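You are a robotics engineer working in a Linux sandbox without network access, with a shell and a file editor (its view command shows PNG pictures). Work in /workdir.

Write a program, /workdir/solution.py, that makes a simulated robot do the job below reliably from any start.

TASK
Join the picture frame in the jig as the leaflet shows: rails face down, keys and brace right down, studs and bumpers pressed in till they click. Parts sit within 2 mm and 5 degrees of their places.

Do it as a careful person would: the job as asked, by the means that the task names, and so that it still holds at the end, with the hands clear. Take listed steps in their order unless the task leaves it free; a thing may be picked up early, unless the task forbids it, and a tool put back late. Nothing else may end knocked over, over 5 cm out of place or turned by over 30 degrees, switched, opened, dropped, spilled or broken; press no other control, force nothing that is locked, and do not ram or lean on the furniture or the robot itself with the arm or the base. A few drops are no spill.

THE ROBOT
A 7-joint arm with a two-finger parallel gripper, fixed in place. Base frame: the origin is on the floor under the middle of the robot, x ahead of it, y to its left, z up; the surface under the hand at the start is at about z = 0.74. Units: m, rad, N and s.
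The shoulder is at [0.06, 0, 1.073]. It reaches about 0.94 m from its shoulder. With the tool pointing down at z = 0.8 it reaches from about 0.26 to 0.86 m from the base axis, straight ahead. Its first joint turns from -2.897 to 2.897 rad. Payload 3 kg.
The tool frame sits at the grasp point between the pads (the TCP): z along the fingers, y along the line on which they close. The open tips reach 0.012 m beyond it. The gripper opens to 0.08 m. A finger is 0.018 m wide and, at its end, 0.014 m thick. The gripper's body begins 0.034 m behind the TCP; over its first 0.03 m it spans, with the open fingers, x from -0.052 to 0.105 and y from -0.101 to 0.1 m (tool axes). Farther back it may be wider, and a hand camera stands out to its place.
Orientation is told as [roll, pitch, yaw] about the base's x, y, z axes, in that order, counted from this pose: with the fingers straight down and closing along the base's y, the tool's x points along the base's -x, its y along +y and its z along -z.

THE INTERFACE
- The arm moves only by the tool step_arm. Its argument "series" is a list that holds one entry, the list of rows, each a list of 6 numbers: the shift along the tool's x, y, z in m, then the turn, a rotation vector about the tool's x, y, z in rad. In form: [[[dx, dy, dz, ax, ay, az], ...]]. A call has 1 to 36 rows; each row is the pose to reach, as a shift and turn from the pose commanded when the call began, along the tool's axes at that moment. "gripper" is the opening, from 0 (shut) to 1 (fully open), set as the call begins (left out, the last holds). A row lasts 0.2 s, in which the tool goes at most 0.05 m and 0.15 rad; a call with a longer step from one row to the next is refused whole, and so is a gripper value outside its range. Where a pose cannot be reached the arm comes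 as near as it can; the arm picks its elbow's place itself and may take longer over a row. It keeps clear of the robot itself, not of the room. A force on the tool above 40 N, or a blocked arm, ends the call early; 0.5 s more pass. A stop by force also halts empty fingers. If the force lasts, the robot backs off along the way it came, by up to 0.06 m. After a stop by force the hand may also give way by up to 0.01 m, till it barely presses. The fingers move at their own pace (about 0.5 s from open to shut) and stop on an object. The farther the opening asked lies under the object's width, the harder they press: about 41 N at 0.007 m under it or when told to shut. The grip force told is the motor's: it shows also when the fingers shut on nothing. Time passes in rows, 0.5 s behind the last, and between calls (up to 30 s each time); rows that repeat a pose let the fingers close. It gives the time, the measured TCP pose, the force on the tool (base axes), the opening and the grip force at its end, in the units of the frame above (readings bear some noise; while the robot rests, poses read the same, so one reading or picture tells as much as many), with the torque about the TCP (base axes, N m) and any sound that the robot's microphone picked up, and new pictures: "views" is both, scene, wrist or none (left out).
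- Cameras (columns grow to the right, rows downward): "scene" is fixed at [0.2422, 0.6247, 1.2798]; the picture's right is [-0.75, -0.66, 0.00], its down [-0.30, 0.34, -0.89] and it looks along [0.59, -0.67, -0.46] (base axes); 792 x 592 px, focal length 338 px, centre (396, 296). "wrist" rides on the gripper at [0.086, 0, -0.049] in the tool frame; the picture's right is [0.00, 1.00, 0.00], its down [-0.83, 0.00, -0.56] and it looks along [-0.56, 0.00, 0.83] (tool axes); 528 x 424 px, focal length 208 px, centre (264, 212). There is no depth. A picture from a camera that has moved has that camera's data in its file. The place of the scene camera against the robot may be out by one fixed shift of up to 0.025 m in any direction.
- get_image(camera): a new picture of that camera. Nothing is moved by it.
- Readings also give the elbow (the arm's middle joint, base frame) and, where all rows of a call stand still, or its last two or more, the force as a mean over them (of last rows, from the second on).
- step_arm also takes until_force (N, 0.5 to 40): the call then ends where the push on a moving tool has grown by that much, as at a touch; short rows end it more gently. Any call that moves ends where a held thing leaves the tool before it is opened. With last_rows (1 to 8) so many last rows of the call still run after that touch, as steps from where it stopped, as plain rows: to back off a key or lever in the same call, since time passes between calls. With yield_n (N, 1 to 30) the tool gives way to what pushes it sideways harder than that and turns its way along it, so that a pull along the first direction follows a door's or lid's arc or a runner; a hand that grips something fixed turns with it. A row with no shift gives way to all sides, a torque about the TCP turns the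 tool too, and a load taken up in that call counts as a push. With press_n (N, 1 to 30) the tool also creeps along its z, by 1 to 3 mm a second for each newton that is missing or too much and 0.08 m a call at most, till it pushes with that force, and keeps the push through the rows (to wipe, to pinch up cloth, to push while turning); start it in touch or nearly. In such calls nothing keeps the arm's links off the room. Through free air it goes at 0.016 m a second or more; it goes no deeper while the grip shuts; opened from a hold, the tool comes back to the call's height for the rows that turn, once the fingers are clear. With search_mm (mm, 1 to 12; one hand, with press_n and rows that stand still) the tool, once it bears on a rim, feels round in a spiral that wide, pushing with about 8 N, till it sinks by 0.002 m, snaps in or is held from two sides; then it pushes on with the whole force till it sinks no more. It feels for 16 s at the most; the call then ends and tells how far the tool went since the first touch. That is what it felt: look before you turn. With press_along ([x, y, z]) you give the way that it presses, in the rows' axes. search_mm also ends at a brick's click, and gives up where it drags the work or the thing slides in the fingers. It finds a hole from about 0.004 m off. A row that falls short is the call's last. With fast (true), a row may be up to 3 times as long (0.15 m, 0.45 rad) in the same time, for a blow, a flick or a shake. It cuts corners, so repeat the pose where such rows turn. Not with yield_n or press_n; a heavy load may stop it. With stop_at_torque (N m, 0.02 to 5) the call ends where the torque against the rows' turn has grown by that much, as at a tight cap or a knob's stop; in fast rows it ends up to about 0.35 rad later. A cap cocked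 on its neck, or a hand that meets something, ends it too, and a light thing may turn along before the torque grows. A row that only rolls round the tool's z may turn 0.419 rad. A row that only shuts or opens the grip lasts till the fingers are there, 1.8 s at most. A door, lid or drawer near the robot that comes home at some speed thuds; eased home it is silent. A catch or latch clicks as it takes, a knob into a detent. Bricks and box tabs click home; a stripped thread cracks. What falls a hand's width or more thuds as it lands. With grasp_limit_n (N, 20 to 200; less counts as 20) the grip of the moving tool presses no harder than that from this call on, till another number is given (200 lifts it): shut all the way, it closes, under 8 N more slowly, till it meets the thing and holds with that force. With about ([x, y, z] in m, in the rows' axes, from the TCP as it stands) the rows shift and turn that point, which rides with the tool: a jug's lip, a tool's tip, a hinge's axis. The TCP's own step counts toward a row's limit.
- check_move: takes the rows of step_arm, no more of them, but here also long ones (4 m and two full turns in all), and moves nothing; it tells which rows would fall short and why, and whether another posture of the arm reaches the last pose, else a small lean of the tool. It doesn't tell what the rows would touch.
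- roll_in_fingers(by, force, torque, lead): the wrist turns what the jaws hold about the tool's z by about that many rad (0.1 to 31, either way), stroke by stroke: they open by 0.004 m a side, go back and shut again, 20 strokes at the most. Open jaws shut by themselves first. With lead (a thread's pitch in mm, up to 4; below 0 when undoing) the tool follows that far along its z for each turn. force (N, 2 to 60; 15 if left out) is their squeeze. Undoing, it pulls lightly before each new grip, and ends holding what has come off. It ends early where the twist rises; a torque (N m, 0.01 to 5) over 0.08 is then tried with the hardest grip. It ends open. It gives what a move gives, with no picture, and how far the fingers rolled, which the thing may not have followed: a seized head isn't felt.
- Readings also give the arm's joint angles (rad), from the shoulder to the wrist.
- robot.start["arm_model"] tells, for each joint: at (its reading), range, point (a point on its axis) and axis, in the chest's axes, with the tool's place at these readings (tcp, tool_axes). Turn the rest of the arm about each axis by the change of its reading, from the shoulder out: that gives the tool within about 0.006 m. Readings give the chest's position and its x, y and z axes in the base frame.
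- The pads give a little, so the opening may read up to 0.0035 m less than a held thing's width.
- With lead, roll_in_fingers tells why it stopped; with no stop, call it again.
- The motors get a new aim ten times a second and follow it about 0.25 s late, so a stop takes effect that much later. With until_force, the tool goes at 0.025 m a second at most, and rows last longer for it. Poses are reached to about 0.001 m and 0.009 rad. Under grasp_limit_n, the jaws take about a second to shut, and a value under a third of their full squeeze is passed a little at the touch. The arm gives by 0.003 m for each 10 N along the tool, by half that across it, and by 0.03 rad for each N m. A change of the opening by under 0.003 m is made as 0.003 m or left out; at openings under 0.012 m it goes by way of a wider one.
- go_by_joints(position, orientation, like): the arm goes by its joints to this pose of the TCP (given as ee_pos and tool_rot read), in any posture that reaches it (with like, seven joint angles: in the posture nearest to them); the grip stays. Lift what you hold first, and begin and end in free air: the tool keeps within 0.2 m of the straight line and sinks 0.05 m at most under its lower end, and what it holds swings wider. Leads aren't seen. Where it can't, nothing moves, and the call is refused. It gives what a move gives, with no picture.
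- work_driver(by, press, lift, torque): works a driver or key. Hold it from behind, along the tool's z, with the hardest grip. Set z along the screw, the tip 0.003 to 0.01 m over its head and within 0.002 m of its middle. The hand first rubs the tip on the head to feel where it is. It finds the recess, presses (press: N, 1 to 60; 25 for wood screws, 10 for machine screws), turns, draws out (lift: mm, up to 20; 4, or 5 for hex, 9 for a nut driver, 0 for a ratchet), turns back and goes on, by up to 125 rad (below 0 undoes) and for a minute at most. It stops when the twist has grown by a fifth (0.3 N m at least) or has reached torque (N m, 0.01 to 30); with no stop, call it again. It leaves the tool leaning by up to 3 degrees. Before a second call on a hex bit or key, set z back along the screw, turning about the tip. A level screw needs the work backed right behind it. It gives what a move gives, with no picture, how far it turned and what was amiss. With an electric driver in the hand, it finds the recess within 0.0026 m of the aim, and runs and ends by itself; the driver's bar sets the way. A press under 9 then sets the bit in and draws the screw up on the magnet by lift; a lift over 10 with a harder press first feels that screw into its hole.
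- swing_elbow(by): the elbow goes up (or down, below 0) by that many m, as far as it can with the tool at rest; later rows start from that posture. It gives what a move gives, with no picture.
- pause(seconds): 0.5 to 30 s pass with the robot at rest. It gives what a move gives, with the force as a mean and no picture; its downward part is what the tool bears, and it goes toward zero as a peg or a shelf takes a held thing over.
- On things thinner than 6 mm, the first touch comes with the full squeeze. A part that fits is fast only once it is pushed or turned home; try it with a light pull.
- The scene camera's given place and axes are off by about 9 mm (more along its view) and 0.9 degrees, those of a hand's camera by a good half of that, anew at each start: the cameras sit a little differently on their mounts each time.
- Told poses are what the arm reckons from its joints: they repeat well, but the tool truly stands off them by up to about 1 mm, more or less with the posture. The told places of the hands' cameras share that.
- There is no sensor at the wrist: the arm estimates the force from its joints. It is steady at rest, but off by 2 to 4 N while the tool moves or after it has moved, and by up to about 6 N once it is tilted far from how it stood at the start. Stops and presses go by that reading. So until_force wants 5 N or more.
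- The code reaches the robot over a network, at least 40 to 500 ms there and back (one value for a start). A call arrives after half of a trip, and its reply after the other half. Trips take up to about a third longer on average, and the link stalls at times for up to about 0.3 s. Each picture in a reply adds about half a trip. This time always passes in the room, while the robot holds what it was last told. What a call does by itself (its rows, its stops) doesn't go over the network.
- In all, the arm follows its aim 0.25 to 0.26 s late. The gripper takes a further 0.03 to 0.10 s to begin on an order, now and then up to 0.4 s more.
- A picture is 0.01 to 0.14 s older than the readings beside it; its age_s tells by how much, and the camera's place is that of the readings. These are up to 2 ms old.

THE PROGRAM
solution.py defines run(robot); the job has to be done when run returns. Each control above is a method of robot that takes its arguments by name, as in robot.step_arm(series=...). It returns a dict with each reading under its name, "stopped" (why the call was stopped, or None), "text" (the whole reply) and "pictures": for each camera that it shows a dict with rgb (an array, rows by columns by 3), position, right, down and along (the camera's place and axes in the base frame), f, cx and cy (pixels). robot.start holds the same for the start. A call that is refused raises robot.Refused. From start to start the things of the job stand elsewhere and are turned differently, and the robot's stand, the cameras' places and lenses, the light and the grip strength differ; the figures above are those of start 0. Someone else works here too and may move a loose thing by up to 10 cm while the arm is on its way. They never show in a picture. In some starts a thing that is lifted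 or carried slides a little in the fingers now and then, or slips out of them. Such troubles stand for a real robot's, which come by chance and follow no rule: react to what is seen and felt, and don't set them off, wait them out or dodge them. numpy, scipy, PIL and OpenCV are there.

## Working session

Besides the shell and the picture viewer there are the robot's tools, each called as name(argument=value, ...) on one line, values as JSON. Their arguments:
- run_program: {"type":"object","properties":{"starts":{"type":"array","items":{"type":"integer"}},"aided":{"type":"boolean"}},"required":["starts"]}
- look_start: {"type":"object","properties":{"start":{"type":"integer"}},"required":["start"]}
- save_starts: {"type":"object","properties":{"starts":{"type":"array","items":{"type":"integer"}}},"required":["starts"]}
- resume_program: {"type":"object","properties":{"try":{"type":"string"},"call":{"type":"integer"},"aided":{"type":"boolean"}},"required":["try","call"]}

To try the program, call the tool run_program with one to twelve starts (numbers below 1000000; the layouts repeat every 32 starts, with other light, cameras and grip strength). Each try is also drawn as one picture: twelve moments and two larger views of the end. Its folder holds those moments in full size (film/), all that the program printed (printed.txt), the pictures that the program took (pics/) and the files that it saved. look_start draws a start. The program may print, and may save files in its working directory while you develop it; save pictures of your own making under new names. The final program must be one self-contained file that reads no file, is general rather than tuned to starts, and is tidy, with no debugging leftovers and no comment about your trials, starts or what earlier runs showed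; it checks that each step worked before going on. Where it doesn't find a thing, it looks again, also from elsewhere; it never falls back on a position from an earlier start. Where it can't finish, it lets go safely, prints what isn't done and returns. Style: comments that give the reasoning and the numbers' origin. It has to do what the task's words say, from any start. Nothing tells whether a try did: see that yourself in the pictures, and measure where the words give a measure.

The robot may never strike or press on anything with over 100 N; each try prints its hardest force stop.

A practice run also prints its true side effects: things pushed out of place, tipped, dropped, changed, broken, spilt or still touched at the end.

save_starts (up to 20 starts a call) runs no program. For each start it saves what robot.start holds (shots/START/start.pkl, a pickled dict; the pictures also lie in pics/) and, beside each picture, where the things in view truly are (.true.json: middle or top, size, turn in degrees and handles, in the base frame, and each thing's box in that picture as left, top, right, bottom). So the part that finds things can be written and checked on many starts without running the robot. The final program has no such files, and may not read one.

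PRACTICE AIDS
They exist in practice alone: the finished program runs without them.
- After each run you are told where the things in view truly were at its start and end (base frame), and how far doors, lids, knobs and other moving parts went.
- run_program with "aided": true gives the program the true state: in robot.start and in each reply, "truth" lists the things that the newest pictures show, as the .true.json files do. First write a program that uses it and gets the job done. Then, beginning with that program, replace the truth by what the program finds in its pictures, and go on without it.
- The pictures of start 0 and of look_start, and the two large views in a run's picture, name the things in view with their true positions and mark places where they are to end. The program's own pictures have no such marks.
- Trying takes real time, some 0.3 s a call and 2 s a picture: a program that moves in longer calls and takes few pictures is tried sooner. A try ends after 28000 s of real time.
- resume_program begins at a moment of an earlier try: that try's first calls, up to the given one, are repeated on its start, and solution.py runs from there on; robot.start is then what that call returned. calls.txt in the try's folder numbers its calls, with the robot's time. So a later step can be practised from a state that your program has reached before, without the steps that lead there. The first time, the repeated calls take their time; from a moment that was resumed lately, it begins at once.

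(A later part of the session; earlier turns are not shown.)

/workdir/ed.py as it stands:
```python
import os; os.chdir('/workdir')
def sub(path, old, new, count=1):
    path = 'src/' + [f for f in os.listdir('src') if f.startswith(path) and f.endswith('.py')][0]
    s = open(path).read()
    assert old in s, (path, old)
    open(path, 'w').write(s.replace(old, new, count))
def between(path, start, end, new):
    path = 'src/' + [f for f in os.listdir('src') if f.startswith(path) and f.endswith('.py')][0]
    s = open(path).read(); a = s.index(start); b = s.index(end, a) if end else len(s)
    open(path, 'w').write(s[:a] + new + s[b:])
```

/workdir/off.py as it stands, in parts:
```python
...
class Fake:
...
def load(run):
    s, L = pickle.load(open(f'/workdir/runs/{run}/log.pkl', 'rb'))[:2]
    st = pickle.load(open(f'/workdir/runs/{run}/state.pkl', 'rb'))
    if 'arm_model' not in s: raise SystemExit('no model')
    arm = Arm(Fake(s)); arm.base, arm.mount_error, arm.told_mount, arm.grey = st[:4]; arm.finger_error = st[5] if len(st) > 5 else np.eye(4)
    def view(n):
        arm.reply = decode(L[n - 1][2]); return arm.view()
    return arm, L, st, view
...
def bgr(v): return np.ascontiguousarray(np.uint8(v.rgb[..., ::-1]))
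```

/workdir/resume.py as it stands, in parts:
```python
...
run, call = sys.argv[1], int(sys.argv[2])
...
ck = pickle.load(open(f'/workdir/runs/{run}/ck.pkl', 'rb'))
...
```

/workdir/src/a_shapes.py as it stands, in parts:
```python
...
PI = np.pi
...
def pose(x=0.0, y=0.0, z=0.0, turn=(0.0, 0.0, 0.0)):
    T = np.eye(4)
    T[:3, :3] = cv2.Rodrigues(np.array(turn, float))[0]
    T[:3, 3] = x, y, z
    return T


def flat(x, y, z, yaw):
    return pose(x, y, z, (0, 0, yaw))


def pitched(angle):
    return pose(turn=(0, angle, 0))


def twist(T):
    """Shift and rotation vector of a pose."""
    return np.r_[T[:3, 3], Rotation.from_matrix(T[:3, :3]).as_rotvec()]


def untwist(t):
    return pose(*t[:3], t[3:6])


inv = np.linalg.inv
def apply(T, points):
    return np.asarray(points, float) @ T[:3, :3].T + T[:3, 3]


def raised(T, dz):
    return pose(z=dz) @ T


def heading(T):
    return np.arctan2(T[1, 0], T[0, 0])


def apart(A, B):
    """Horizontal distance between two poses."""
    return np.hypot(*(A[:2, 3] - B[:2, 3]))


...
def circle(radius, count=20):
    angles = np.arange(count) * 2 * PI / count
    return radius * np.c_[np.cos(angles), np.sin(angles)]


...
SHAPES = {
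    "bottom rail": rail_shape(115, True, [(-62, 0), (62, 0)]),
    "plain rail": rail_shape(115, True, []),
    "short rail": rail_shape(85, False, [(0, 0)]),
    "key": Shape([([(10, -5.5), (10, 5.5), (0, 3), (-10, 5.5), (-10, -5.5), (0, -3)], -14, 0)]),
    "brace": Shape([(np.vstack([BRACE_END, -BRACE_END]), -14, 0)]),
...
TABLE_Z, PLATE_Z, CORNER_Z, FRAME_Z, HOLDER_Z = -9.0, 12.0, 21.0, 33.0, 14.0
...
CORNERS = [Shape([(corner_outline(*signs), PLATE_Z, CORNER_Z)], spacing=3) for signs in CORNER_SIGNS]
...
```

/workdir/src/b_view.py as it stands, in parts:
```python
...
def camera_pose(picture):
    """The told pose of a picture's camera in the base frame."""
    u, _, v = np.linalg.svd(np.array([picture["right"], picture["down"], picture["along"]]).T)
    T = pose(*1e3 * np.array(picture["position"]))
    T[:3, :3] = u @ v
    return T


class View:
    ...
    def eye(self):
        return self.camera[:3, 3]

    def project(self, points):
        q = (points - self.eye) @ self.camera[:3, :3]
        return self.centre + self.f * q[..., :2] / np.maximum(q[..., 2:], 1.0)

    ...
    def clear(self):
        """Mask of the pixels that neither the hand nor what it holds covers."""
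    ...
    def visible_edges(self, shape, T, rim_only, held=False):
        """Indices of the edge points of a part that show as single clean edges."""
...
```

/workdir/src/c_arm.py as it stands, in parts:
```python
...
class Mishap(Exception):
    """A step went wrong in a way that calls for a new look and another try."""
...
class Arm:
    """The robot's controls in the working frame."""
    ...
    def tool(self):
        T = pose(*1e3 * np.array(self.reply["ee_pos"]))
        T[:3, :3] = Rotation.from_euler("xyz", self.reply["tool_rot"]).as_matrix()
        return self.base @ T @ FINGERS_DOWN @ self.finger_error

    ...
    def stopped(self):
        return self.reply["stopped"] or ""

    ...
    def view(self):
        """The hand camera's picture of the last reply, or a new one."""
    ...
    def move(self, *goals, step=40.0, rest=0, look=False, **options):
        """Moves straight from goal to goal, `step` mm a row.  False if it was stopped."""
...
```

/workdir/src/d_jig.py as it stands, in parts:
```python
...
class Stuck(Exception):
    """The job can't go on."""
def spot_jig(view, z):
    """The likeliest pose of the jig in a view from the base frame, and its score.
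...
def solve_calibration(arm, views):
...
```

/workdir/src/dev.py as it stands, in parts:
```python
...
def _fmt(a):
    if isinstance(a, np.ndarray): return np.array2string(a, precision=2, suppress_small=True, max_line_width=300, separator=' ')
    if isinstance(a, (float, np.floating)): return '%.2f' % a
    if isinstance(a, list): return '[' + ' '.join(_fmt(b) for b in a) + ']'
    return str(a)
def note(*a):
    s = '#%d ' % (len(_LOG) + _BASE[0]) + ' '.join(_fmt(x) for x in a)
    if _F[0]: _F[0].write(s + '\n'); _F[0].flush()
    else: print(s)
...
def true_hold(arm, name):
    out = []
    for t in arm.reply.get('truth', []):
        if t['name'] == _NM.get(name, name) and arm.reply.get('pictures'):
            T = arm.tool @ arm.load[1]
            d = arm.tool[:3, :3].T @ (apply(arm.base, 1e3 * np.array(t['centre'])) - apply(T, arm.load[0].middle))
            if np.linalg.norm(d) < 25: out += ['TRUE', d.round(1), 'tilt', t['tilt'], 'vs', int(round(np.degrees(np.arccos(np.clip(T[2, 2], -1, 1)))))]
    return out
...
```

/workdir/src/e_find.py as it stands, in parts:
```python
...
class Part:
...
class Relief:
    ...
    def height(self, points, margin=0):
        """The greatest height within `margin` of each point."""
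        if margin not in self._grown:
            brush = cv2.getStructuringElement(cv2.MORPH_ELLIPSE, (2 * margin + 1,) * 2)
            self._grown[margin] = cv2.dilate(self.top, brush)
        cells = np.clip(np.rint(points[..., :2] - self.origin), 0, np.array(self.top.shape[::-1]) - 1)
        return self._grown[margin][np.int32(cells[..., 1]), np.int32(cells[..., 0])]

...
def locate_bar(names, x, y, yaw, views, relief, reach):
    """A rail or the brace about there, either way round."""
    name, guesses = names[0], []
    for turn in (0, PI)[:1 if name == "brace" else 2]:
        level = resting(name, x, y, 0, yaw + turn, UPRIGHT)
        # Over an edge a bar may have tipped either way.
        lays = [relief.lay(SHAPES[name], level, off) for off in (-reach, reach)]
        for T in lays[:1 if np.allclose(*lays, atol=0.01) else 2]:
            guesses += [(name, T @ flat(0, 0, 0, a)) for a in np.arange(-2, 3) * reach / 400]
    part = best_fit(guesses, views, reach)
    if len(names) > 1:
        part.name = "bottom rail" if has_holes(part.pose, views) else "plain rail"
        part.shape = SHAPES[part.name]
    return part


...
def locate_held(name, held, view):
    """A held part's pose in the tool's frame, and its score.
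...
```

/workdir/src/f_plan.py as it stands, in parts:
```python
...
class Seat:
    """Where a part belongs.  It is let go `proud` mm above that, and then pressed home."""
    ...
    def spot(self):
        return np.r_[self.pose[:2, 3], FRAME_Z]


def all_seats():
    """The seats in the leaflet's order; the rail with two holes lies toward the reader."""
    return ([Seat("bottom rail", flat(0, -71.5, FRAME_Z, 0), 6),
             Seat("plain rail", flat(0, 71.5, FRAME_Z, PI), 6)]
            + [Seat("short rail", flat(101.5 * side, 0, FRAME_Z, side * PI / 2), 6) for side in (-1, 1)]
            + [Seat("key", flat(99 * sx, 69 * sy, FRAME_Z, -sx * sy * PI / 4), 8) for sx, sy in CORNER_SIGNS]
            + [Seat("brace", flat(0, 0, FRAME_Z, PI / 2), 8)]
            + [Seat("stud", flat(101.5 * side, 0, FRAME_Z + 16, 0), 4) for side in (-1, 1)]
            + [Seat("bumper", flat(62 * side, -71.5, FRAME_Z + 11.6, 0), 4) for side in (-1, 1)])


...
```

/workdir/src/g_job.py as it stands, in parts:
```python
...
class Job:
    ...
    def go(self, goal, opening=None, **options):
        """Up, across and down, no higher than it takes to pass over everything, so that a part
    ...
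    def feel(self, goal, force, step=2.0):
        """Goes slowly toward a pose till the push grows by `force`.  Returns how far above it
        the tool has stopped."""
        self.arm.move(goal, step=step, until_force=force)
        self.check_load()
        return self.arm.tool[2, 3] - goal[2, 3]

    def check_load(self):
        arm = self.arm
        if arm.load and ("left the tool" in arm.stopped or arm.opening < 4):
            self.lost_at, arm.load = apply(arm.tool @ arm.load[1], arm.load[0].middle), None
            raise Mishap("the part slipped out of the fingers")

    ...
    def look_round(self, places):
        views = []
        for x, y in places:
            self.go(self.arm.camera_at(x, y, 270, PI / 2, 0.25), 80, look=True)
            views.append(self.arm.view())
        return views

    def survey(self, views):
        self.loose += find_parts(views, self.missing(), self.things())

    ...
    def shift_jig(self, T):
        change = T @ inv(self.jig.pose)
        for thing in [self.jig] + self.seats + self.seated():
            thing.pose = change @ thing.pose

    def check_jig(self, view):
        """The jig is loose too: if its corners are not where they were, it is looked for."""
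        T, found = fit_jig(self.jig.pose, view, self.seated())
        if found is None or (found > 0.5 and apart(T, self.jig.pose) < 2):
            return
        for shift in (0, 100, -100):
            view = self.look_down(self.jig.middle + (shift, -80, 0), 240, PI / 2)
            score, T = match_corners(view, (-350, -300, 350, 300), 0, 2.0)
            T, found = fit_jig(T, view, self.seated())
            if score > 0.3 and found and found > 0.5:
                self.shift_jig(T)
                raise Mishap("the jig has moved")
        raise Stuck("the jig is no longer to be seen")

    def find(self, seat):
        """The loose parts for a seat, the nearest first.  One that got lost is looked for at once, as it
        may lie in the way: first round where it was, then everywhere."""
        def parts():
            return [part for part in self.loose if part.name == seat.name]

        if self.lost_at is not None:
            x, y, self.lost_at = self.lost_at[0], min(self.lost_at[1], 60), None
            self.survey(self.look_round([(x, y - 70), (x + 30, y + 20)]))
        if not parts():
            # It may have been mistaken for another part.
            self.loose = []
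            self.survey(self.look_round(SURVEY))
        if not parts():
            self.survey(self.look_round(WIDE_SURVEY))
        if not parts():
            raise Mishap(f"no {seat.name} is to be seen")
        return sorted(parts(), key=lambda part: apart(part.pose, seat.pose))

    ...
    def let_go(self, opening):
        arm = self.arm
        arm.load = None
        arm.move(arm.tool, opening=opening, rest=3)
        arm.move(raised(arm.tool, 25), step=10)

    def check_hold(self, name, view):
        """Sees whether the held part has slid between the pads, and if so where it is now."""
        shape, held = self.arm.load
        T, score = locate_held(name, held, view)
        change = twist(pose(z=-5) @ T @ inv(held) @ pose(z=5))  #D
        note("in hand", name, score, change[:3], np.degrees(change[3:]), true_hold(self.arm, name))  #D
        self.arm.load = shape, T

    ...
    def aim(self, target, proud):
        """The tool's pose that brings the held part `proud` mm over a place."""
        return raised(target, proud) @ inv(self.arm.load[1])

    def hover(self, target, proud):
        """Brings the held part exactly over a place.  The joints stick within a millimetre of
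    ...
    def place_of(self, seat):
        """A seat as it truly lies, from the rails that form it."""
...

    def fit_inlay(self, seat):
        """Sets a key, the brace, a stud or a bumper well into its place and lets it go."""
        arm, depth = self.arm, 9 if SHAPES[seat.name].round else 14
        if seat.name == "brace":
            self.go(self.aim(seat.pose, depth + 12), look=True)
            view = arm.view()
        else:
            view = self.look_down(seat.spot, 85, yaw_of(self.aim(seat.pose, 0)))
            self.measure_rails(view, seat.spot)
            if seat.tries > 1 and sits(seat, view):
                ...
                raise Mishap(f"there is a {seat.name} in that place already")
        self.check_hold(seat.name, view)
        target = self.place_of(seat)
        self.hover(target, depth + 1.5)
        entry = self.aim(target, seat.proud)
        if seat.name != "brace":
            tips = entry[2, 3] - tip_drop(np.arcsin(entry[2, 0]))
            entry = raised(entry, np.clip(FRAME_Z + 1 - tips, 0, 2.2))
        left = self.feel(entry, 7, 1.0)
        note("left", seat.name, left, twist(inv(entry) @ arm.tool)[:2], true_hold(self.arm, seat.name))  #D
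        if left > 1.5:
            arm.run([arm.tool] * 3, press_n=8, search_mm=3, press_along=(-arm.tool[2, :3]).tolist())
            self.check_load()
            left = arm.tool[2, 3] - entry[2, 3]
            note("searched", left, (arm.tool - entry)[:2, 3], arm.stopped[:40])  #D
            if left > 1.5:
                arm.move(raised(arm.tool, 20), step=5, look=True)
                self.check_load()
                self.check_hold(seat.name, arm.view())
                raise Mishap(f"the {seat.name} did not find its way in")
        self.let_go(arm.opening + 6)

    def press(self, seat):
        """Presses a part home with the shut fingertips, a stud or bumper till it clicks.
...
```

```bash
cd /workdir && cat resume.py build.sh; python -c "
import pickle
for r in ('017_start48','016_start17','016_start31','016_start22'): print(r, sorted(pickle.load(open(f'runs/{r}/ck.pkl','rb')))[:14])"; grep -h "^#19[01] " runs/017_start48/notes.txt | cut -c1-330; sed -n '189,192p' runs/017_start48/calls.txt | cut -c1-300
```

```text
"""resume.py RUN CALL: dev build that goes on from that checkpoint"""
import pickle, sys, subprocess
run, call = sys.argv[1], int(sys.argv[2])
subprocess.run(['/workdir/build.sh'])
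ck = pickle.load(open(f'/workdir/runs/{run}/ck.pkl', 'rb'))
if call not in ck: raise SystemExit(str(sorted(ck)))
s = pickle.load(open(f'/workdir/runs/{run}/log.pkl', 'rb'))[0]
keep = {k: s[k] for k in ('arm_model', 'chest position', 'chest axes')}
keep['pictures'] = {c: {**p, 'rgb': p['rgb'][:2, :2]} for c, p in s['pictures'].items()}
open('/workdir/solution.py', 'a').write(f'\nRESUME = _pickle.loads({pickle.dumps((call, ck[call], keep))!r})\n')
#!/bin/bash
# build.sh main.py : development build
cd /workdir/src; cat [a-m]_*.py $1 dev.py > ../solution.py; python3 -m py_compile ../solution.py
017_start48 [15, 35, 53, 73, 91, 111, 132, 152, 173, 199, 206, 211, 216, 225]
016_start17 [15, 34, 52, 72, 90, 91, 110, 128, 149, 173, 196, 203, 228, 250]
016_start31 [15, 34, 52, 70, 88, 106, 127, 148, 169, 195, 200, 207, 235, 242]
016_start22 [16, 34, 52, 72, 90, 111, 129, 151, 173, 194, 201, 225, 232, 260]
#190   run 8 [ 0.38  1.92 47.11] -> [ 0.11  1.73 53.15] [0.90 0.10 0.20] 20.90 {'until_force': 7} stopped in row 7: the force on the tool changed by []
#190 left brace 6.04 [0.16 0.26] []
#191   run 3 [ 0.11  1.73 53.15] -> [-0.17  0.72 47.46] [0.30 -0.80 -0.60] 20.90 {'press_n': 8, 'search_mm': 3} stopped in row 3: it sank and bears again, or is h [('the tool went since the first touch', [-0.001, -0.0006, -0.0058])]
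#191 searched 0.35 [-0.55 -1.2 ] stopped in row 3: it sank and bears agai
189 370.2 s step_arm
190 372.1 s step_arm
191 375.4 s step_arm
192 376.8 s step_arm
```

```bash
cd /workdir && cat > src/x_wiggle.py <<'EOF'

def _exp(self, seat):
    arm, depth = self.arm, 14
    self.go(self.aim(seat.pose, depth + 12), look=True)
    self.check_hold(seat.name, arm.view())
    rng = np.random.default_rng(1)
    base = self.place_of(seat)
    for trial in range(14):
        off = rng.uniform(-1, 1, 3) * (0.9, 0.9, 0.008)
        target = base @ flat(off[0], off[1], 0, off[2])
        self.hover(target, depth + 1.5)
        bias = arm.reply["contact_force"][2]
        entry = self.aim(target, seat.proud)
        left = self.feel(entry, 5, 1.0)
        out = [round(left, 1)]
        push = (2.5, 3.5)[trial % 2]
        if left > 1.5:
            k = np.arange(1, 61)
            r = 0.25 * np.sqrt(k); a = 3.2 * np.sqrt(k)
            pts = np.c_[r * np.cos(a), r * np.sin(a)]
            last = np.zeros(2)
            for chunk in np.split(pts, 5):
                rows = [pose(*(p - last)) @ arm.tool for p in chunk]; last = chunk[-1]
                arm.run(rows, press_n=max(bias, 0) + push)
                left = arm.tool[2, 3] - entry[2, 3]
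                out.append(round(left, 1))
                if left < 1.5: break
        f = arm.reply["contact_force"]
        left2 = self.feel(raised(entry, -6), 7, 1.0)
        arm.move(raised(arm.tool, entry[2, 3] + 18 - arm.tool[2, 3]), step=4, look=True)
        self.check_load()
        T, score = locate_held(seat.name, arm.load[1], arm.view())
        ch = twist(pose(z=-5) @ T @ inv(arm.load[1]) @ pose(z=5))
        arm.load = arm.load[0], T
        print(trial, np.round(off * (1, 1, 1e3), 1), 'bias', bias, 'push', push, out, f, 'then', round(left2, 1), 'hand', np.round(ch[[0, 2]], 1), round(np.degrees(ch[4]), 1))
    raise Stuck('test')
Job.fit_inlay = _exp
Job.withdraw = lambda self: None
EOF
sed -i "s#subprocess.run(\['/workdir/build.sh'\])#subprocess.run(['/workdir/build.sh'] + sys.argv[3:])#" resume.py && python resume.py 017_start48 173 x_wiggle.py
```

```text
(no output)
```

resume_program(try="017_start48", call=173)

```text
start 48: the program ran to its end; ended at 605 s after 158 calls; force stops 0; side effects: jn brace is still touched; picture: runs/018_start48/film.png
truly, at the start (base frame, m): bottom rail middle [0.215, 0.81, 0.759], turned 45.0 degrees; plain rail middle [0.268, 0.757, 0.759], turned 45.0 degrees; short rail middle [0.349, 0.733, 0.759], turned 45.0 degrees; short rail middle [0.671, 0.425, 0.759], turned 45.0 degrees; dovetail key middle [0.689, 0.173, 0.768], turned -45.0 degrees; dovetail key middle [0.725, 0.209, 0.768], turned -45.0 degrees; dovetail key middle [0.76, 0.244, 0.768], turned -45.0 degrees; dovetail key middle [0.795, 0.279, 0.768], turned -45.0 degrees; pine brace middle [0.735, 0.361, 0.756], turned -45.0 degrees; hanging stud middle [0.548, 0.247, 0.757], turned 66.0 degrees; hanging stud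 middle [0.646, 0.156, 0.757], turned 176.0 degrees
truly, at the end (base frame, m): bottom rail middle [0.436, 0.463, 0.771], turned -45.0 degrees; plain rail middle [0.534, 0.562, 0.771], turned 135.0 degrees; short rail middle [0.416, 0.583, 0.771], turned -135.0 degrees; short rail middle [0.556, 0.443, 0.771], turned 45.0 degrees; dovetail key middle [0.507, 0.394, 0.775], turned 3.0 degrees; dovetail key middle [0.367, 0.534, 0.775], turned -91.0 degrees; dovetail key middle [0.464, 0.632, 0.775], turned -3.0 degrees; dovetail key middle [0.605, 0.492, 0.775], turned -89.0 degrees; pine brace middle [0.485, 0.512, 0.8], turned -45.0 degrees; hanging stud middle [0.547, 0.248, 0.757], turned 163.0 degrees; hanging stud middle [0.646, 0.155, 0.757], turned -95.0 degrees; corner jig middle [0.485, 0.513, 0.759], turned -45.0 degrees; green work board middle [0.499, 0.527, 0.751], turned -45.0 degrees; joining leaflet middle [0.689, 0.718, 0.873], turned -45.0 degrees
0 [ 0.   0.8 -5.7] bias -1.4 push 2.5 [np.float64(6.5), np.float64(5.8), np.float64(1.2)] [2.1, -1.2, 0.7] then 0.8 hand [0. 0.] 0.0
1 [ 0.8 -0.3 -1.2] bias -0.7 push 3.5 [np.float64(6.6), np.float64(6.6), np.float64(6.5), np.float64(3.3), np.float64(-3.9)] [0.2, -0.1, -0.7] then 1.1 hand [ 0.6 -0. ] 0.4
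2 [ 0.6 -0.2  0.8] bias -0.3 push 2.5 [np.float64(6.2), np.float64(5.9), np.float64(5.4), np.float64(-2.2)] [-5.6, -0.1, 2.6] then 0.4 hand [-0.  0.] -0.0
3 [-0.9  0.5  0.6] bias -1.6 push 3.5 [np.float64(0.0)] [0.2, 0.7, -1.3] then 0.7 hand [-0.  0.] 0.0
4 [-0.3  0.5 -3.1] bias -0.6 push 2.5 [np.float64(5.1), np.float64(5.1), np.float64(4.9), np.float64(-4.0)] [-2.5, 0.2, 0.7] then 0.5 hand [-0.  0.] 0.0
5 [-0.1 -0.7 -1.6] bias 0.4 push 3.5 [np.float64(4.8), np.float64(3.5), np.float64(-2.4)] [-1.6, -1.3, -0.4] then 0.6 hand [-0. -0.] 0.0
6 [-0.5 -0.4  4. ] bias 1.0 push 2.5 [np.float64(0.1)] [-0.5, -0.3, -0.7] then 0.3 hand [-0.  0.] 0.0
7 [-0.4 -0.   7.7] bias -0.6 push 3.5 [np.float64(0.9)] [-0.8, 1.6, -0.6] then 0.6 hand [-0.  0.] -0.0
8 [0.8 0.4 0.7] bias -0.9 push 2.5 [np.float64(4.6), np.float64(4.5), np.float64(4.7), np.float64(0.0)] [-3.4, -1.0, 0.7] then -0.3 hand [ 0.1 -0.1] -1.4
9 [-0.4 -0.6  7.5] bias -1.0 push 3.5 [np.float64(6.2), np.float64(2.1), np.float64(-6.5)] [-1.0, -0.2, 2.3] then -0.2 hand [-0. -0.] 1.6
10 [ 0.  -0.7  2. ] bias -1.2 push 2.5 [np.float64(5.9), np.float64(5.5), np.float64(5.1), np.float64(-6.5)] [-2.1, 2.8, 1.8] then -0.9 hand [-0. -0.] 0.0
11 [0.5 0.2 6.7] bias -0.9 push 3.5 [np.float64(5.4), np.float64(5.7), np.float64(5.5), np.float64(5.4), np.float64(5.5), np.float64(-5.7)] [-2.7, 1.6, 0.1] then 0.1 hand [-0. -0.] 0.0
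12 [-0.8  0.1 -0.7] bias -1.3 push 2.5 [np.float64(-0.5)] [0.3, 0.5, -0.1] then 0.3 hand [-0. -0.] 0.0
13 [-0.8  0.3  5.6] bias -0.2 push 3.5 [np.float64(0.6)] [0.7, 0.7, -0.4] then -0.1 hand [0. 0.] -0.0
Giving up: test.  Not done: brace, stud, stud, bumper, bumper
```

```bash
cd /workdir && grep -h "  rail \|  jig \|place" runs/017_start48/notes.txt | sed -n '1,200p' | awk '{printf "%s | ", $0} NR%3==0{print ""}' | tr -s ' ' | cut -c1-200 | head -24; cat > t_over.py <<'EOF'
"""t_over.py run call x,y,z size zoom: overlay of nominal seats and jig"""
from off import *
import off; off.note = lambda *a: None
tiles = []
for a in sys.argv[1:]:
    run, n, c, size = a.split(':'); arm, L, st, view = load(run); v = view(int(n)); size = int(size)
    c = v.project(np.array(c.split(','), float)); Z = 480 / size
    im = cv2.resize(cv2.getRectSubPix(bgr(v), (size, size), tuple(c)), (480, 480), interpolation=cv2.INTER_CUBIC)
    for sh, T, rim in [(SHAPES['jig'], np.eye(4), False)] + [(SHAPES[s.name], s.pose, True) for s in all_seats()[:4]]:
        for p in (v.project(apply(T, sh.points[v.visible_edges(sh, T, rim)])) - c) * Z + 239.5:
            cv2.circle(im, tuple(np.int32(p)), 1, (255, 255, 0), -1)
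    tiles.append(im)
cv2.imwrite('/tmp/m.png', np.hstack(tiles))
EOF
python t_over.py 017_start48:174:0,-65,33:300 017_start48:175:0,65,33:300 017_start48:210:0,65,33:400
```

```text
#25 jig [0.1 0.28] -0.06 0.92 39 | #35 jig [ 0.01 -0.46] 0.16 0.81 48 | #43 jig [0.1 0.31] 0.39 0.93 14 | 
#53 jig [0.14 1.17] 0.08 0.86 66 | #63 jig [ 0.03 -0.16] -0.12 1.00 32 | #73 jig [0. 0.44] -0.18 1.00 20 | 
#81 jig [ 0.31 -0.18] -0.09 1.00 26 | #91 jig [0.33 0.14] -0.11 0.90 20 | #99 jig [-0.02 -0.14] 0.07 1.00 35 | 
#99 rail bottom rail [-0.14 -0.18] 1.27 1.00 50 | #99 rail short rail [-0.58 -0.21] -0.51 0.94 36 | #99 place [ 0.11 -0.32] [-0.58 0.24] | 
#111 jig [0.22 0.08] -0.50 0.98 52 | #119 jig [ 0.08 -0.15] -0.12 1.00 33 | #119 rail bottom rail [-0.53 0.34] 1.86 1.00 50 | 
#119 rail short rail [ 0.4 -0.35] 0.78 1.00 36 | #119 place [-0.01 0.75] [ 0.57 -0. ] | #132 jig [0.22 0.48] -0.71 0.97 40 | 
#140 jig [0.26 0.36] -0.11 1.00 32 | #140 rail plain rail [-0.61 -0.79] 0.50 1.00 29 | #140 rail short rail [ 0.58 -0.53] -0.40 0.83 29 | 
#140 place [-0.16 1.02] [-0.01 0.8 ] | #152 jig [0.28 1.8 ] 0.47 0.91 32 | #160 jig [0.17 0.7 ] -0.38 0.97 30 | 
#160 rail plain rail [-0.7 -0.76] 0.17 1.00 36 | #160 rail short rail [-0.63 -0.16] -1.11 0.83 30 | #160 place [1.02 0.03] [0.38 0.5 ] | 
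#173 jig [-0.21 0.83] -0.28 0.97 31 | #174 jig [0.02 0. ] 0.01 1.00 1 | #174 rail bottom rail [0.17 0.07] 1.93 1.00 56 | 
#175 jig [0. 0.69] -0.41 1.00 28 | #175 rail plain rail [-0.56 -0.9 ] -0.17 0.86 50 | #199 jig [0. 0.] 0.00 0.00 0 | 
#206 jig [0. 0.] 0.00 0.00 0 | #209 jig [-0.05 0. ] -0.02 1.00 2 | #209 rail bottom rail [0.03 2.06] 1.40 0.79 57 | 
#210 jig [-0. -2.52] -0.36 1.00 28 | #211 jig [0.75 0.3 ] -0.38 0.91 95 | #213 jig [0.29 0.42] -0.61 0.98 59 | 
#214 jig [0.94 0.3 ] -0.31 0.50 2 | #214 rail bottom rail [-0.42 1.8 ] 0.86 0.60 53 | #215 jig [ 0.75 -2.39] -0.24 1.00 28 | 
#216 jig [0.7 0.39] -0.48 0.88 97 | #217 jig [0.09 0.39] -0.70 1.00 2 | #217 rail bottom rail [-0.63 1.75] 0.87 0.77 57 | 
#218 jig [0.7 1.25] -0.74 1.00 28 | #218 rail plain rail [ 0.11 -1.09] -0.99 0.64 50 | #260 jig [0.46 0.72] -0.60 0.93 59 | 
#323 jig [0.32 0.41] -0.42 0.98 59 | 
```

View /tmp/m.png

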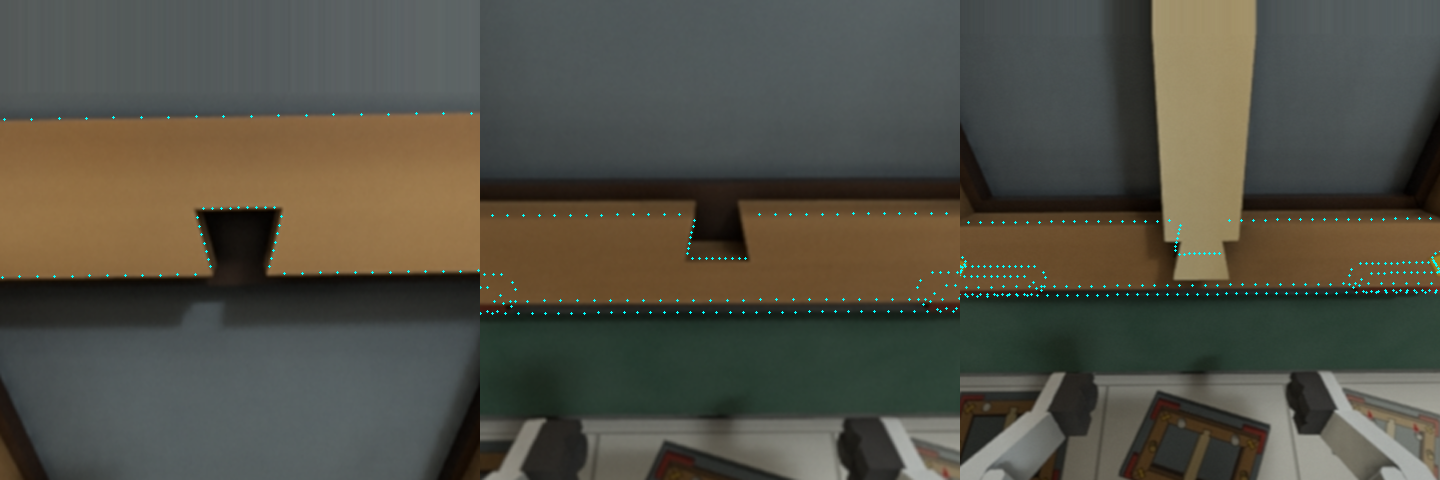

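```bash
cd /workdir && cat > /tmp/e2.py <<'EOF'
from ed import *
sub('f_', 'Seat("brace", flat(0, 0, FRAME_Z, PI / 2), 8)', 'Seat("brace", flat(0, 0, FRAME_Z, PI / 2), 2)')
between('g_', '''        left = self.feel(entry, 7, 1.0)
''', '''        self.let_go(arm.opening + 6)

    def press''', '''        left = self.ease_in(entry) if seat.name == "brace" else self.search_in(entry)
        note("left", seat.name, left, twist(inv(entry) @ arm.tool)[:2], true_hold(self.arm, seat.name))  #D
        if left > 1.5:
            arm.move(raised(arm.tool, 20), step=5, look=True)
            self.check_load()
            self.check_hold(seat.name, arm.view())
            raise Mishap(f"the {seat.name} did not find its way in")
''')
sub('g_', '''    def fit_inlay(self, seat):
''', '''    def search_in(self, entry):
        """Lowers a small part into its hole, feeling round for it if need be.  Returns how far
        above `entry` the tool has stayed."""
        arm = self.arm
        if self.feel(entry, 7, 1.0) > 1.5:
            arm.run([arm.tool] * 3, press_n=8, search_mm=3, press_along=(-arm.tool[2, :3]).tolist())
            self.check_load()
            note("searched", arm.tool[2, 3] - entry[2, 3], (arm.tool - entry)[:2, 3], arm.stopped[:40])  #D
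        return arm.tool[2, 3] - entry[2, 3]

    def ease_in(self, entry):
        """The same for the brace, which has to enter two pockets at once.

        The pads keep it level against some 0.25 N m only.  The 8 N of the robot's own search
        would tip one end in and wedge it, so it is rubbed round with half of that.
        """
        arm, count = self.arm, np.arange(97)
        push = float(np.clip(arm.reply["contact_force"][2] + 3.5, 2, 8))
        # A spiral out to 2.5 mm whose turns lie 0.5 mm apart, less than the play in the pockets.
        spiral = 0.25 * np.sqrt(count) * np.exp(3.2j * np.sqrt(count))
        left = self.feel(entry, 5, 1.0)
        for first in range(0, 96, 12):
            # On top of the rails it is 12 mm above `entry`.
            if left < 8:
                break
            steps = spiral[first + 1:first + 13] - spiral[first]
            arm.run([pose(step.real, step.imag) @ arm.tool for step in steps], press_n=push,
                    press_along=(-arm.tool[2, :3]).tolist())
            self.check_load()
            left = arm.tool[2, 3] - entry[2, 3]
            note("searched", left, (arm.tool - entry)[:2, 3])  #D
        return self.feel(raised(arm.tool, -left), 7, 1.0) if 1.5 < left < 8 else left

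    def fit_inlay(self, seat):
''')
sub('g_', '''        if found is None or (found > 0.5 and apart(T, self.jig.pose) < 2):
            return''', '''        if found is None or (found > 0.5 and apart(T, self.jig.pose) < 2.6):
            return''')
sub('g_', '''            if score > 0.3 and found and found > 0.5:
                self.shift_jig(T)
''', '''            if score > 0.3 and found and found > 0.5:
                if apart(T, self.jig.pose) < 1.5 and abs(heading(inv(T) @ self.jig.pose)) < 0.012:
                    return
                self.shift_jig(T)
''')
sub('g_', '''            x, y, self.lost_at = self.lost_at[0], min(self.lost_at[1], 60), None
            self.survey(self.look_round([(x, y - 70), (x + 30, y + 20)]))
''', '''            (x, y, _), self.lost_at = self.lost_at, None
            self.survey(self.look_round([(x, min(y, 60) - 70), (x + 30, min(y, 60) + 20)]))
            if not parts() and np.hypot(*(seat.spot[:2] - (x, y))) < 30 and seat.tries % 3:
                # Stuck halfway into its seat, a part shows only in a close look.
                self.loose.append(Part(seat.name, raised(seat.pose, 8)))
''')
sub('e_', '''        for T in lays[:1 if np.allclose(*lays, atol=0.01) else 2]:
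''', '''        lays = lays[:1 if np.allclose(*lays, atol=0.01) else 2]
        if name == "brace" and relief.height(np.array([x, y]), 5) >= PLATE_Z:
            # In the jig it may lie across the rails, or with one end sunk in a pocket.
            lays += [flat(x, y, FRAME_Z + 14 - 65 * abs(tilt), yaw) @ pitched(tilt) for tilt in (0, -0.09, 0.09)]
        for T in lays:
''')
EOF
python /tmp/e2.py && ./build.sh && ls runs/016_start16/pics | head -30 | tr '\n' ' '; cat runs/016_start16/pics/002_wrist.json | tr -d ' \n' | cut -c1-600
```

```text
000_scene.json 000_scene.png 000_wrist.json 000_wrist.png 001_wrist.json 001_wrist.png 002_wrist.json 002_wrist.png 004_wrist.json 004_wrist.png 005_wrist.json 005_wrist.png 007_wrist.json 007_wrist.png 008_wrist.json 008_wrist.png 010_wrist.json 010_wrist.png 011_wrist.json 011_wrist.png 013_wrist.json 013_wrist.png {"position":[0.42,0.4474,0.9838],"right":[-0.707,0.7073,-0.0018],"down":[0.5815,0.5828,0.5676],"along":[0.4024,0.4003,-0.8234],"f":207.9,"cx":264.0,"cy":212.0,"age_s":0.03}
```

```bash
cd /workdir && cat > t_calib.py <<'EOF'
"""t_calib.py GLOB [perturb]: redo the calibration from the saved pictures"""
from off import *
import json, os
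from multiprocessing import Pool
OUT = []
def note(*a): OUT.append(' '.join(_fmt(x) for x in a))
def pics(run):
    out = []
    for f in sorted(glob.glob(f'{run}/pics/*_wrist.json'))[:12]:
        p = json.load(open(f)); p['rgb'] = cv2.imread(f[:-4] + 'png')[..., ::-1]; out.append(p)
    return out
S0 = pickle.load(open('runs/017_start46/log.pkl', 'rb'))[0]
def prepare(run):
    P = pics(run); arm = Arm(Fake(S0))
    def view(p): arm.reply = {**S0, 'pictures': {'wrist': p}}; return arm.view()
    k = next(i for i in range(1, 4) if abs(P[i + 1]['position'][2] - 0.984) < 0.004)
    score, T = spot_jig(view(P[k]), 749); arm.base = inv(T)
    return arm, P[k + 1:k + 9], view, T
def one(a):
    run, seed = a; OUT.clear()
    try: arm, P, view, T = prepare(run)
    except Exception as e: return run, 'skip'
    if seed:
        rng = np.random.default_rng(seed)
        arm.base = untwist(rng.normal(size=6) * (3, 3, 2, 0, 0, 0.015)) @ arm.base
        E = untwist(rng.normal(size=6) * (2, 2, 4, .005, .005, .005))
        for p in P:
            C = camera_pose(p) @ E; p['position'] = C[:3, 3] / 1e3; p['right'], p['down'], p['along'] = C[:3, :3].T
    t = time.process_time(); ok = solve_calibration(arm, [view(p) for p in P])
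    return run, '%s %.1fs first %s %.1f ' % (ok, time.process_time() - t, T[:2, 3].round(), np.degrees(heading(T))) + (OUT[-1].split('grey')[0] if OUT else '')
if __name__ == '__main__':
    runs = sorted(glob.glob('runs/' + sys.argv[1])); n = int(sys.argv[2]) if len(sys.argv) > 2 else 0
    jobs = [(r, s and s + 100 * i) for i, r in enumerate(runs) for s in range(n + 1)]
    res = Pool().map(one, jobs); bad = 0
    for r, o in res:
        if o == 'skip': continue
        f = float(o.split('found')[1].split()[0]) if 'found' in o else 0
        bad += f < 0.88
        if f < 0.88 or len(jobs) < 5: print(r[5:], ' '.join(o.split()))
    print(bad, 'bad of', sum(o != 'skip' for r, o in res))
EOF
nproc; time python t_calib.py '01[3-7]_*' 0; python - <<'EOF'
from t_calib import *
tiles=[]
for run in ('runs/017_start46','runs/016_start16'):
    arm,P,view,T=prepare(run)
    for p in P[:2]:
        v=view(p); im=bgr(v)
        for c in CORNERS:
            for q in v.project(c.points[v.visible_edges(c,np.eye(4),True)]): cv2.circle(im,tuple(np.int32(q+.5)),0,(255,255,0),-1)
        tiles.append(im)
cv2.imwrite('/tmp/m.png',np.vstack([np.hstack(tiles[:2]),np.hstack(tiles[2:])]))
EOF
```

```text
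2
#0 calib [ 3.1  -6.58 -0.84] [0.01 0.19 0.09] jig [519.86 476.62 749.62] [  0.01   0.05 -44.8 ] bias 0.42 found 0.99 596 rms 0.21 grey [120. 122. 123.]
#0 calib [ 2.84 -6.99 -1.58] [ 0.33  0.13 -0.03] jig [605.69 -28.62 750.23] [  0.04  -0.05 -89.95] bias 0.33 found 0.97 600 rms 0.25 grey [104. 127. 139.]
#0 calib [ 3.83 -1.06 -6.21] [0.61 0.03 0.37] jig [655.73 -30.11 750.  ] [  0.02  -0.09 -89.99] bias 0.35 found 0.99 592 rms 0.20 grey [137. 145. 147.]
#0 calib [ -0.58   2.69 -10.12] [-0.18  0.11 -0.58] jig [604.52  21.04 749.62] [ -0.02   0.01 -89.87] bias 0.31 found 0.97 551 rms 0.20 grey [154. 154. 150.]
#0 calib [ 1.15  2.14 -3.07] [-0.03  0.24  0.02] jig [520.31 477.37 749.6 ] [ -0.02  -0.08 -44.92] bias 0.25 found 0.98 582 rms 0.23 grey [137. 158. 175.]
#0 calib [4.7  0.2  2.31] [ 0.51  0.46 -0.48] jig [606.27  20.29 749.08] [  0.17   0.06 -89.81] bias 0.59 found 0.99 603 rms 0.26 grey [115. 122. 119.]
#0 calib [ 1.98 -2.56 14.1 ] [0.23 0.02 0.33] jig [592.81 406.98 747.08] [ -0.07  -0.51 -44.94] bias 0.39 found 0.53 553 rms 0.95 grey [ 88.  99. 101.]
#0 calib [1.47 1.2  0.36] [ 0.12  0.33 -0.36] jig [654.82 -80.35 749.08] [ -0.09   0.12 -90.02] bias 0.33 found 1.00 601 rms 0.26 grey [106. 119. 126.]
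#0 calib [ -5.28  -2.85 -12.18] [-0.18  0.47 -0.75] jig [519.56 476.87 749.91] [ -0.06   0.01 -44.8 ] bias 0.45 found 0.99 552 rms 0.20 grey [106. 119. 125.]
#0 calib [  1.98  -3.97 -11.41] [ 0.15 -0.13  0.44] jig [518.68 477.16 748.53] [ -0.09   0.05 -45.08] bias 0.62 found 0.95 553 rms 0.30 grey [118. 122. 122.]
#0 calib [-2.79 -4.59 -2.11] [ 0.11 -0.   -0.43] jig [655.33 -79.23 749.26] [  0.05   0.03 -90.11] bias 0.42 found 0.98 585 rms 0.27 grey [113. 125. 129.]
#0 calib [ 3.99 -0.98 -6.35] [ 0.63 -0.    0.4 ] jig [655.69 -30.05 750.14] [  0.01  -0.1  -90.03] bias 0.34 found 0.98 595 rms 0.20 grey [137. 146. 148.]
#0 calib [-9.96 10.12  5.26] [ 2.72  0.87 -0.83] jig [484.38 502.61 742.67] [ -0.14  -0.13 -42.35] bias 0.26 found 0.55 472 rms 0.97 grey [ 95. 107. 117.]
#0 calib [-3.75  2.55 -1.69] [-0.31  0.41 -0.1 ] jig [449.41 548.54 749.47] [ -0.08   0.06 -44.91] bias 0.15 found 0.98 584 rms 0.15 grey [109. 118. 120.]
#0 calib [-4.09 -0.2  -6.93] [ 0.51 -0.33 -0.36] jig [ 654.09 -130.43  749.8 ] [ -0.1   -0.07 -89.89] bias 0.19 found 0.94 572 rms 0.23 grey [102. 112. 119.]
#0 calib [3.32 0.3  3.14] [0.27 0.58 0.29] jig [654.02  71.27 749.29] [  0.02  -0.01 -89.89] bias 0.17 found 1.00 589 rms 0.20 grey [108. 121. 124.]
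#0 calib [ 0.66 -3.23 -1.93] [-0.02 -0.05  0.19] jig [655.38 -78.83 749.55] [ -0.03  -0.03 -89.97] bias 0.52 found 0.98 615 rms 0.29 grey [120. 131. 137.]
#0 calib [-2.64 -2.8  -8.22] [ 0.37  0.2  -0.14] jig [654.94 -29.07 749.63] [  0.    -0.   -89.88] bias 0.66 found 0.96 626 rms 0.28 grey [124. 131. 128.]
#0 calib [-0.7  -0.2  -3.11] [-0.05  0.02 -0.63] jig [654.82 -29.32 750.33] [  0.11   0.24 -89.99] bias 0.48 found 0.97 598 rms 0.34 grey [ 96. 103. 106.]
#0 calib [-0.56 -0.   -9.43] [0.19 0.78 0.24] jig [518.45 478.73 749.68] [  0.03   0.01 -44.72] bias 0.28 found 0.99 555 rms 0.23 grey [138. 148. 153.]
#0 calib [ 0.48  1.32 10.74] [ 0.21  0.18 -0.1 ] jig [520.12 478.34 750.19] [  0.15   0.12 -44.9 ] bias 0.38 found 0.96 559 rms 0.24 grey [122. 130. 129.]
#0 calib [ 1.96  2.66 -7.43] [-0.42 -0.13  0.25] jig [606.25 -29.63 750.42] [ -0.07  -0.05 -90.  ] bias 0.31 found 0.97 575 rms 0.27 grey [113. 121. 124.]
#0 calib [-2.24 -3.42 -4.52] [ 0.14 -0.11 -0.48] jig [520.55 477.15 749.03] [  0.01   0.04 -44.97] bias 0.54 found 0.95 615 rms 0.28 grey [117. 125. 127.]
#0 calib [-0.01 -1.69 -3.31] [ 0.16 -0.08 -0.12] jig [655.2  -31.55 750.26] [ -0.05   0.04 -90.19] bias 0.34 found 0.98 617 rms 0.25 grey [104. 109. 108.]
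#0 calib [-0.62  2.33  0.7 ] [0.06 0.37 0.32] jig [654.9  -30.12 749.97] [  0.1   -0.04 -90.06] bias 0.34 found 0.98 591 rms 0.28 grey [103. 103. 103.]
#0 calib [-5.3  -1.76  6.53] [-0.3   0.01 -0.16] jig [484.88 511.27 750.02] [  0.04  -0.09 -45.12] bias 0.48 found 0.99 572 rms 0.24 grey [131. 135. 135.]
#0 calib [-1.74 -0.57 -3.65] [ 0.33 -0.09  0.23] jig [604.69  20.41 749.29] [ -0.11   0.1  -89.78] bias 0.52 found 1.00 609 rms 0.22 grey [135. 142. 149.]
#0 calib [-2.83  0.8  -5.33] [-0.22 -0.08 -0.3 ] jig [654.58 -29.91 748.98] [ -0.02   0.06 -89.9 ] bias 0.30 found 0.96 562 rms 0.17 grey [115. 123. 128.]
#0 calib [ -0.28  -1.35 -11.6 ] [-0.01  0.61 -0.18] jig [655.28 -30.9  749.02] [  0.01   0.08 -89.84] bias 0.43 found 0.96 568 rms 0.25 grey [121. 131. 135.]
#0 calib [-2.6   2.48  3.96] [-0.01  0.17 -0.4 ] jig [519.37 479.06 750.11] [  0.03   0.16 -44.68] bias 0.41 found 0.93 566 rms 0.27 grey [104. 114. 119.]
#0 calib [1.51 1.27 0.28] [ 0.13  0.34 -0.31] jig [654.93 -80.39 749.16] [ -0.13   0.13 -90.1 ] bias 0.33 found 0.99 599 rms 0.23 grey [106. 119. 126.]
#0 calib [ -5.29  -2.99 -12.02] [-0.18  0.48 -0.75] jig [519.54 476.79 749.77] [ -0.03   0.02 -44.79] bias 0.43 found 0.99 553 rms 0.21 grey [106. 119. 125.]
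#0 calib [10.89 -1.45 -0.15] [ 0.49 -0.12  0.31] jig [ 656.07 -130.52  750.12] [  0.02  -0.14 -90.01] bias 0.51 found 0.97 590 rms 0.25 grey [151. 164. 167.]
#0 calib [-2.3  -0.88 -6.08] [ 0.54 -0.19 -0.21] jig [655.08  70.26 749.8 ] [  0.02  -0.03 -90.12] bias 0.27 found 0.96 578 rms 0.19 grey [101. 106. 106.]
#0 calib [ 4.95 -2.92 -1.94] [ 0.32  0.52 -0.12] jig [519.01 478.2  749.67] [  0.08   0.01 -44.95] bias 0.28 found 0.99 593 rms 0.21 grey [130. 141. 150.]
#0 calib [ 1.21  1.12 -4.75] [ 0.22  0.14 -0.17] jig [554.78 443.29 749.83] [  0.02   0.05 -44.91] bias 0.31 found 0.99 593 rms 0.27 grey [116. 127. 139.]
#0 calib [-1.18  0.3  -1.4 ] [0.38 0.13 0.08] jig [655.27 -30.76 750.81] [ -0.1   -0.11 -90.06] bias 0.43 found 0.92 607 rms 0.30 grey [119. 128. 135.]
#0 calib [ 0.61 -1.18 11.32] [-0.07 -0.58  0.17] jig [655.36 -30.89 750.36] [  0.06  -0.03 -90.15] bias 0.28 found 0.99 552 rms 0.30 grey [87. 91. 87.]
#0 calib [ 0.49 -4.74  4.77] [ 0.58 -0.29  0.52] jig [605.84 -30.45 749.91] [ -0.01   0.   -90.1 ] bias 0.26 found 1.00 595 rms 0.24 grey [116. 116. 113.]
#0 calib [-2.2  -1.16 -3.43] [-0.11  0.32 -0.44] jig [605.69 169.53 749.03] [ -0.1    0.06 -90.12] bias 0.20 found 0.98 606 rms 0.17 grey [136. 145. 149.]
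#0 calib [ 4.18 -2.44  0.36] [ 0.01 -0.09  0.04] jig [655.88 -30.86 749.42] [ -0.08  -0.08 -90.1 ] bias 0.56 found 0.98 616 rms 0.29 grey [128. 144. 159.]
#0 calib [-5.02  0.43  4.17] [-0.33  0.2  -0.12] jig [483.33 512.76 748.72] [ -0.04   0.15 -45.07] bias 0.20 found 0.97 574 rms 0.22 grey [108. 109. 109.]
#0 calib [ 1.94 -6.78 15.72] [-0.14  0.16 -0.23] jig [605.25  19.92 748.79] [  0.03   0.1  -89.94] bias 0.31 found 0.95 561 rms 0.22 grey [ 93. 103. 105.]
#0 calib [-1.37 -1.    6.65] [ 0.5   0.38 -0.32] jig [ 605.09 -131.21  747.09] [ -0.31  -0.72 -89.55] bias 0.27 found 0.63 596 rms 0.73 grey [105. 120. 130.]
#0 calib [0.67 0.75 2.66] [ 0.46 -0.04  0.26] jig [654.28 -29.29 750.72] [  0.03  -0.01 -90.08] bias 0.28 found 0.97 583 rms 0.23 grey [139. 144. 145.]
#0 calib [-0.23 -3.02 -4.92] [-0.36  0.04  0.49] jig [484.36 512.9  749.01] [ -0.06  -0.02 -45.01] bias 0.48 found 0.99 613 rms 0.27 grey [ 92. 101. 101.]
013_start0 True 0.4s first [656. -32.] -90.0
013_start1 True 0.4s first [480. 512.] -45.0
013_start13 True 0.4s first [608. 20.] -90.0
013_start15 True 0.4s first [656. -24.] -90.0
013_start2 True 0.4s first [664. -36.] -90.0
013_start4 True 0.4s first [516. 480.] -45.0
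013_start5 True 0.4s first [528. 480.] -45.0
013_start6 True 0.4s first [616. -32.] -90.0
014_start11 True 0.4s first [664. -36.] -90.0
014_start12 True 0.4s first [608. 20.] -90.0
014_start20 True 0.4s first [524. 476.] -45.0
014_start21 True 0.4s first [608. 16.] -90.0
014_start26 False 0.4s first [592. 404.] -45.0
014_start27 True 0.4s first [656. -84.] -90.0
014_start28 True 0.4s first [524. 484.] -45.0
014_start7 True 0.4s first [528. 484.] -45.0
015_start10 True 0.4s first [664. -76.] -90.0
015_start11 True 0.4s first [664. -36.] -90.0
015_start27 True 0.4s first [656. -84.] -90.0
015_start28 True 0.4s first [524. 484.] -45.0
015_start29 True 0.4s first [ 660. -140.] -90.0
015_start3 True 0.4s first [664. 76.] -90.0
015_start8 True 0.4s first [532. 476.] -45.0
015_start9 True 0.4s first [560. 444.] -45.0
016_start16 False 0.4s first [484. 512.] -45.0
016_start17 True 0.4s first [448. 548.] -45.0
016_start18 True 0.4s first [ 664. -124.] -90.0
016_start19 True 0.4s first [656. 64.] -90.0
016_start22 True 0.5s first [660. -80.] -90.0
016_start23 True 0.4s first [664. -28.] -90.0
016_start24 True 0.5s first [660. -32.] -90.0
016_start25 True 0.4s first [652. -28.] -90.0
016_start30 True 0.5s first [612. -32.] -90.0
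016_start31 True 0.5s first [608. 172.] -90.0
017_start32 True 0.5s first [660. -36.] -90.0
017_start33 True 0.4s first [480. 512.] -45.0
017_start34 True 0.4s first [656. -28.] -90.0
017_start36 True 0.4s first [528. 480.] -45.0
017_start37 True 0.4s first [520. 476.] -45.0
017_start38 True 0.4s first [608. -32.] -90.0
017_start40 True 0.4s first [524. 484.] -45.0
017_start43 True 0.4s first [660. -32.] -90.0
017_start45 True 0.4s first [604. 16.] -90.0
017_start46 True 0.4s first [ 608. -132.] -90.0
017_start47 True 0.4s first [656. -28.] -90.0
017_start48 True 0.5s first [488. 516.] -45.0
46 bad of 46
real	0m31.419s
user	0m56.466s
sys	0m2.059s
```

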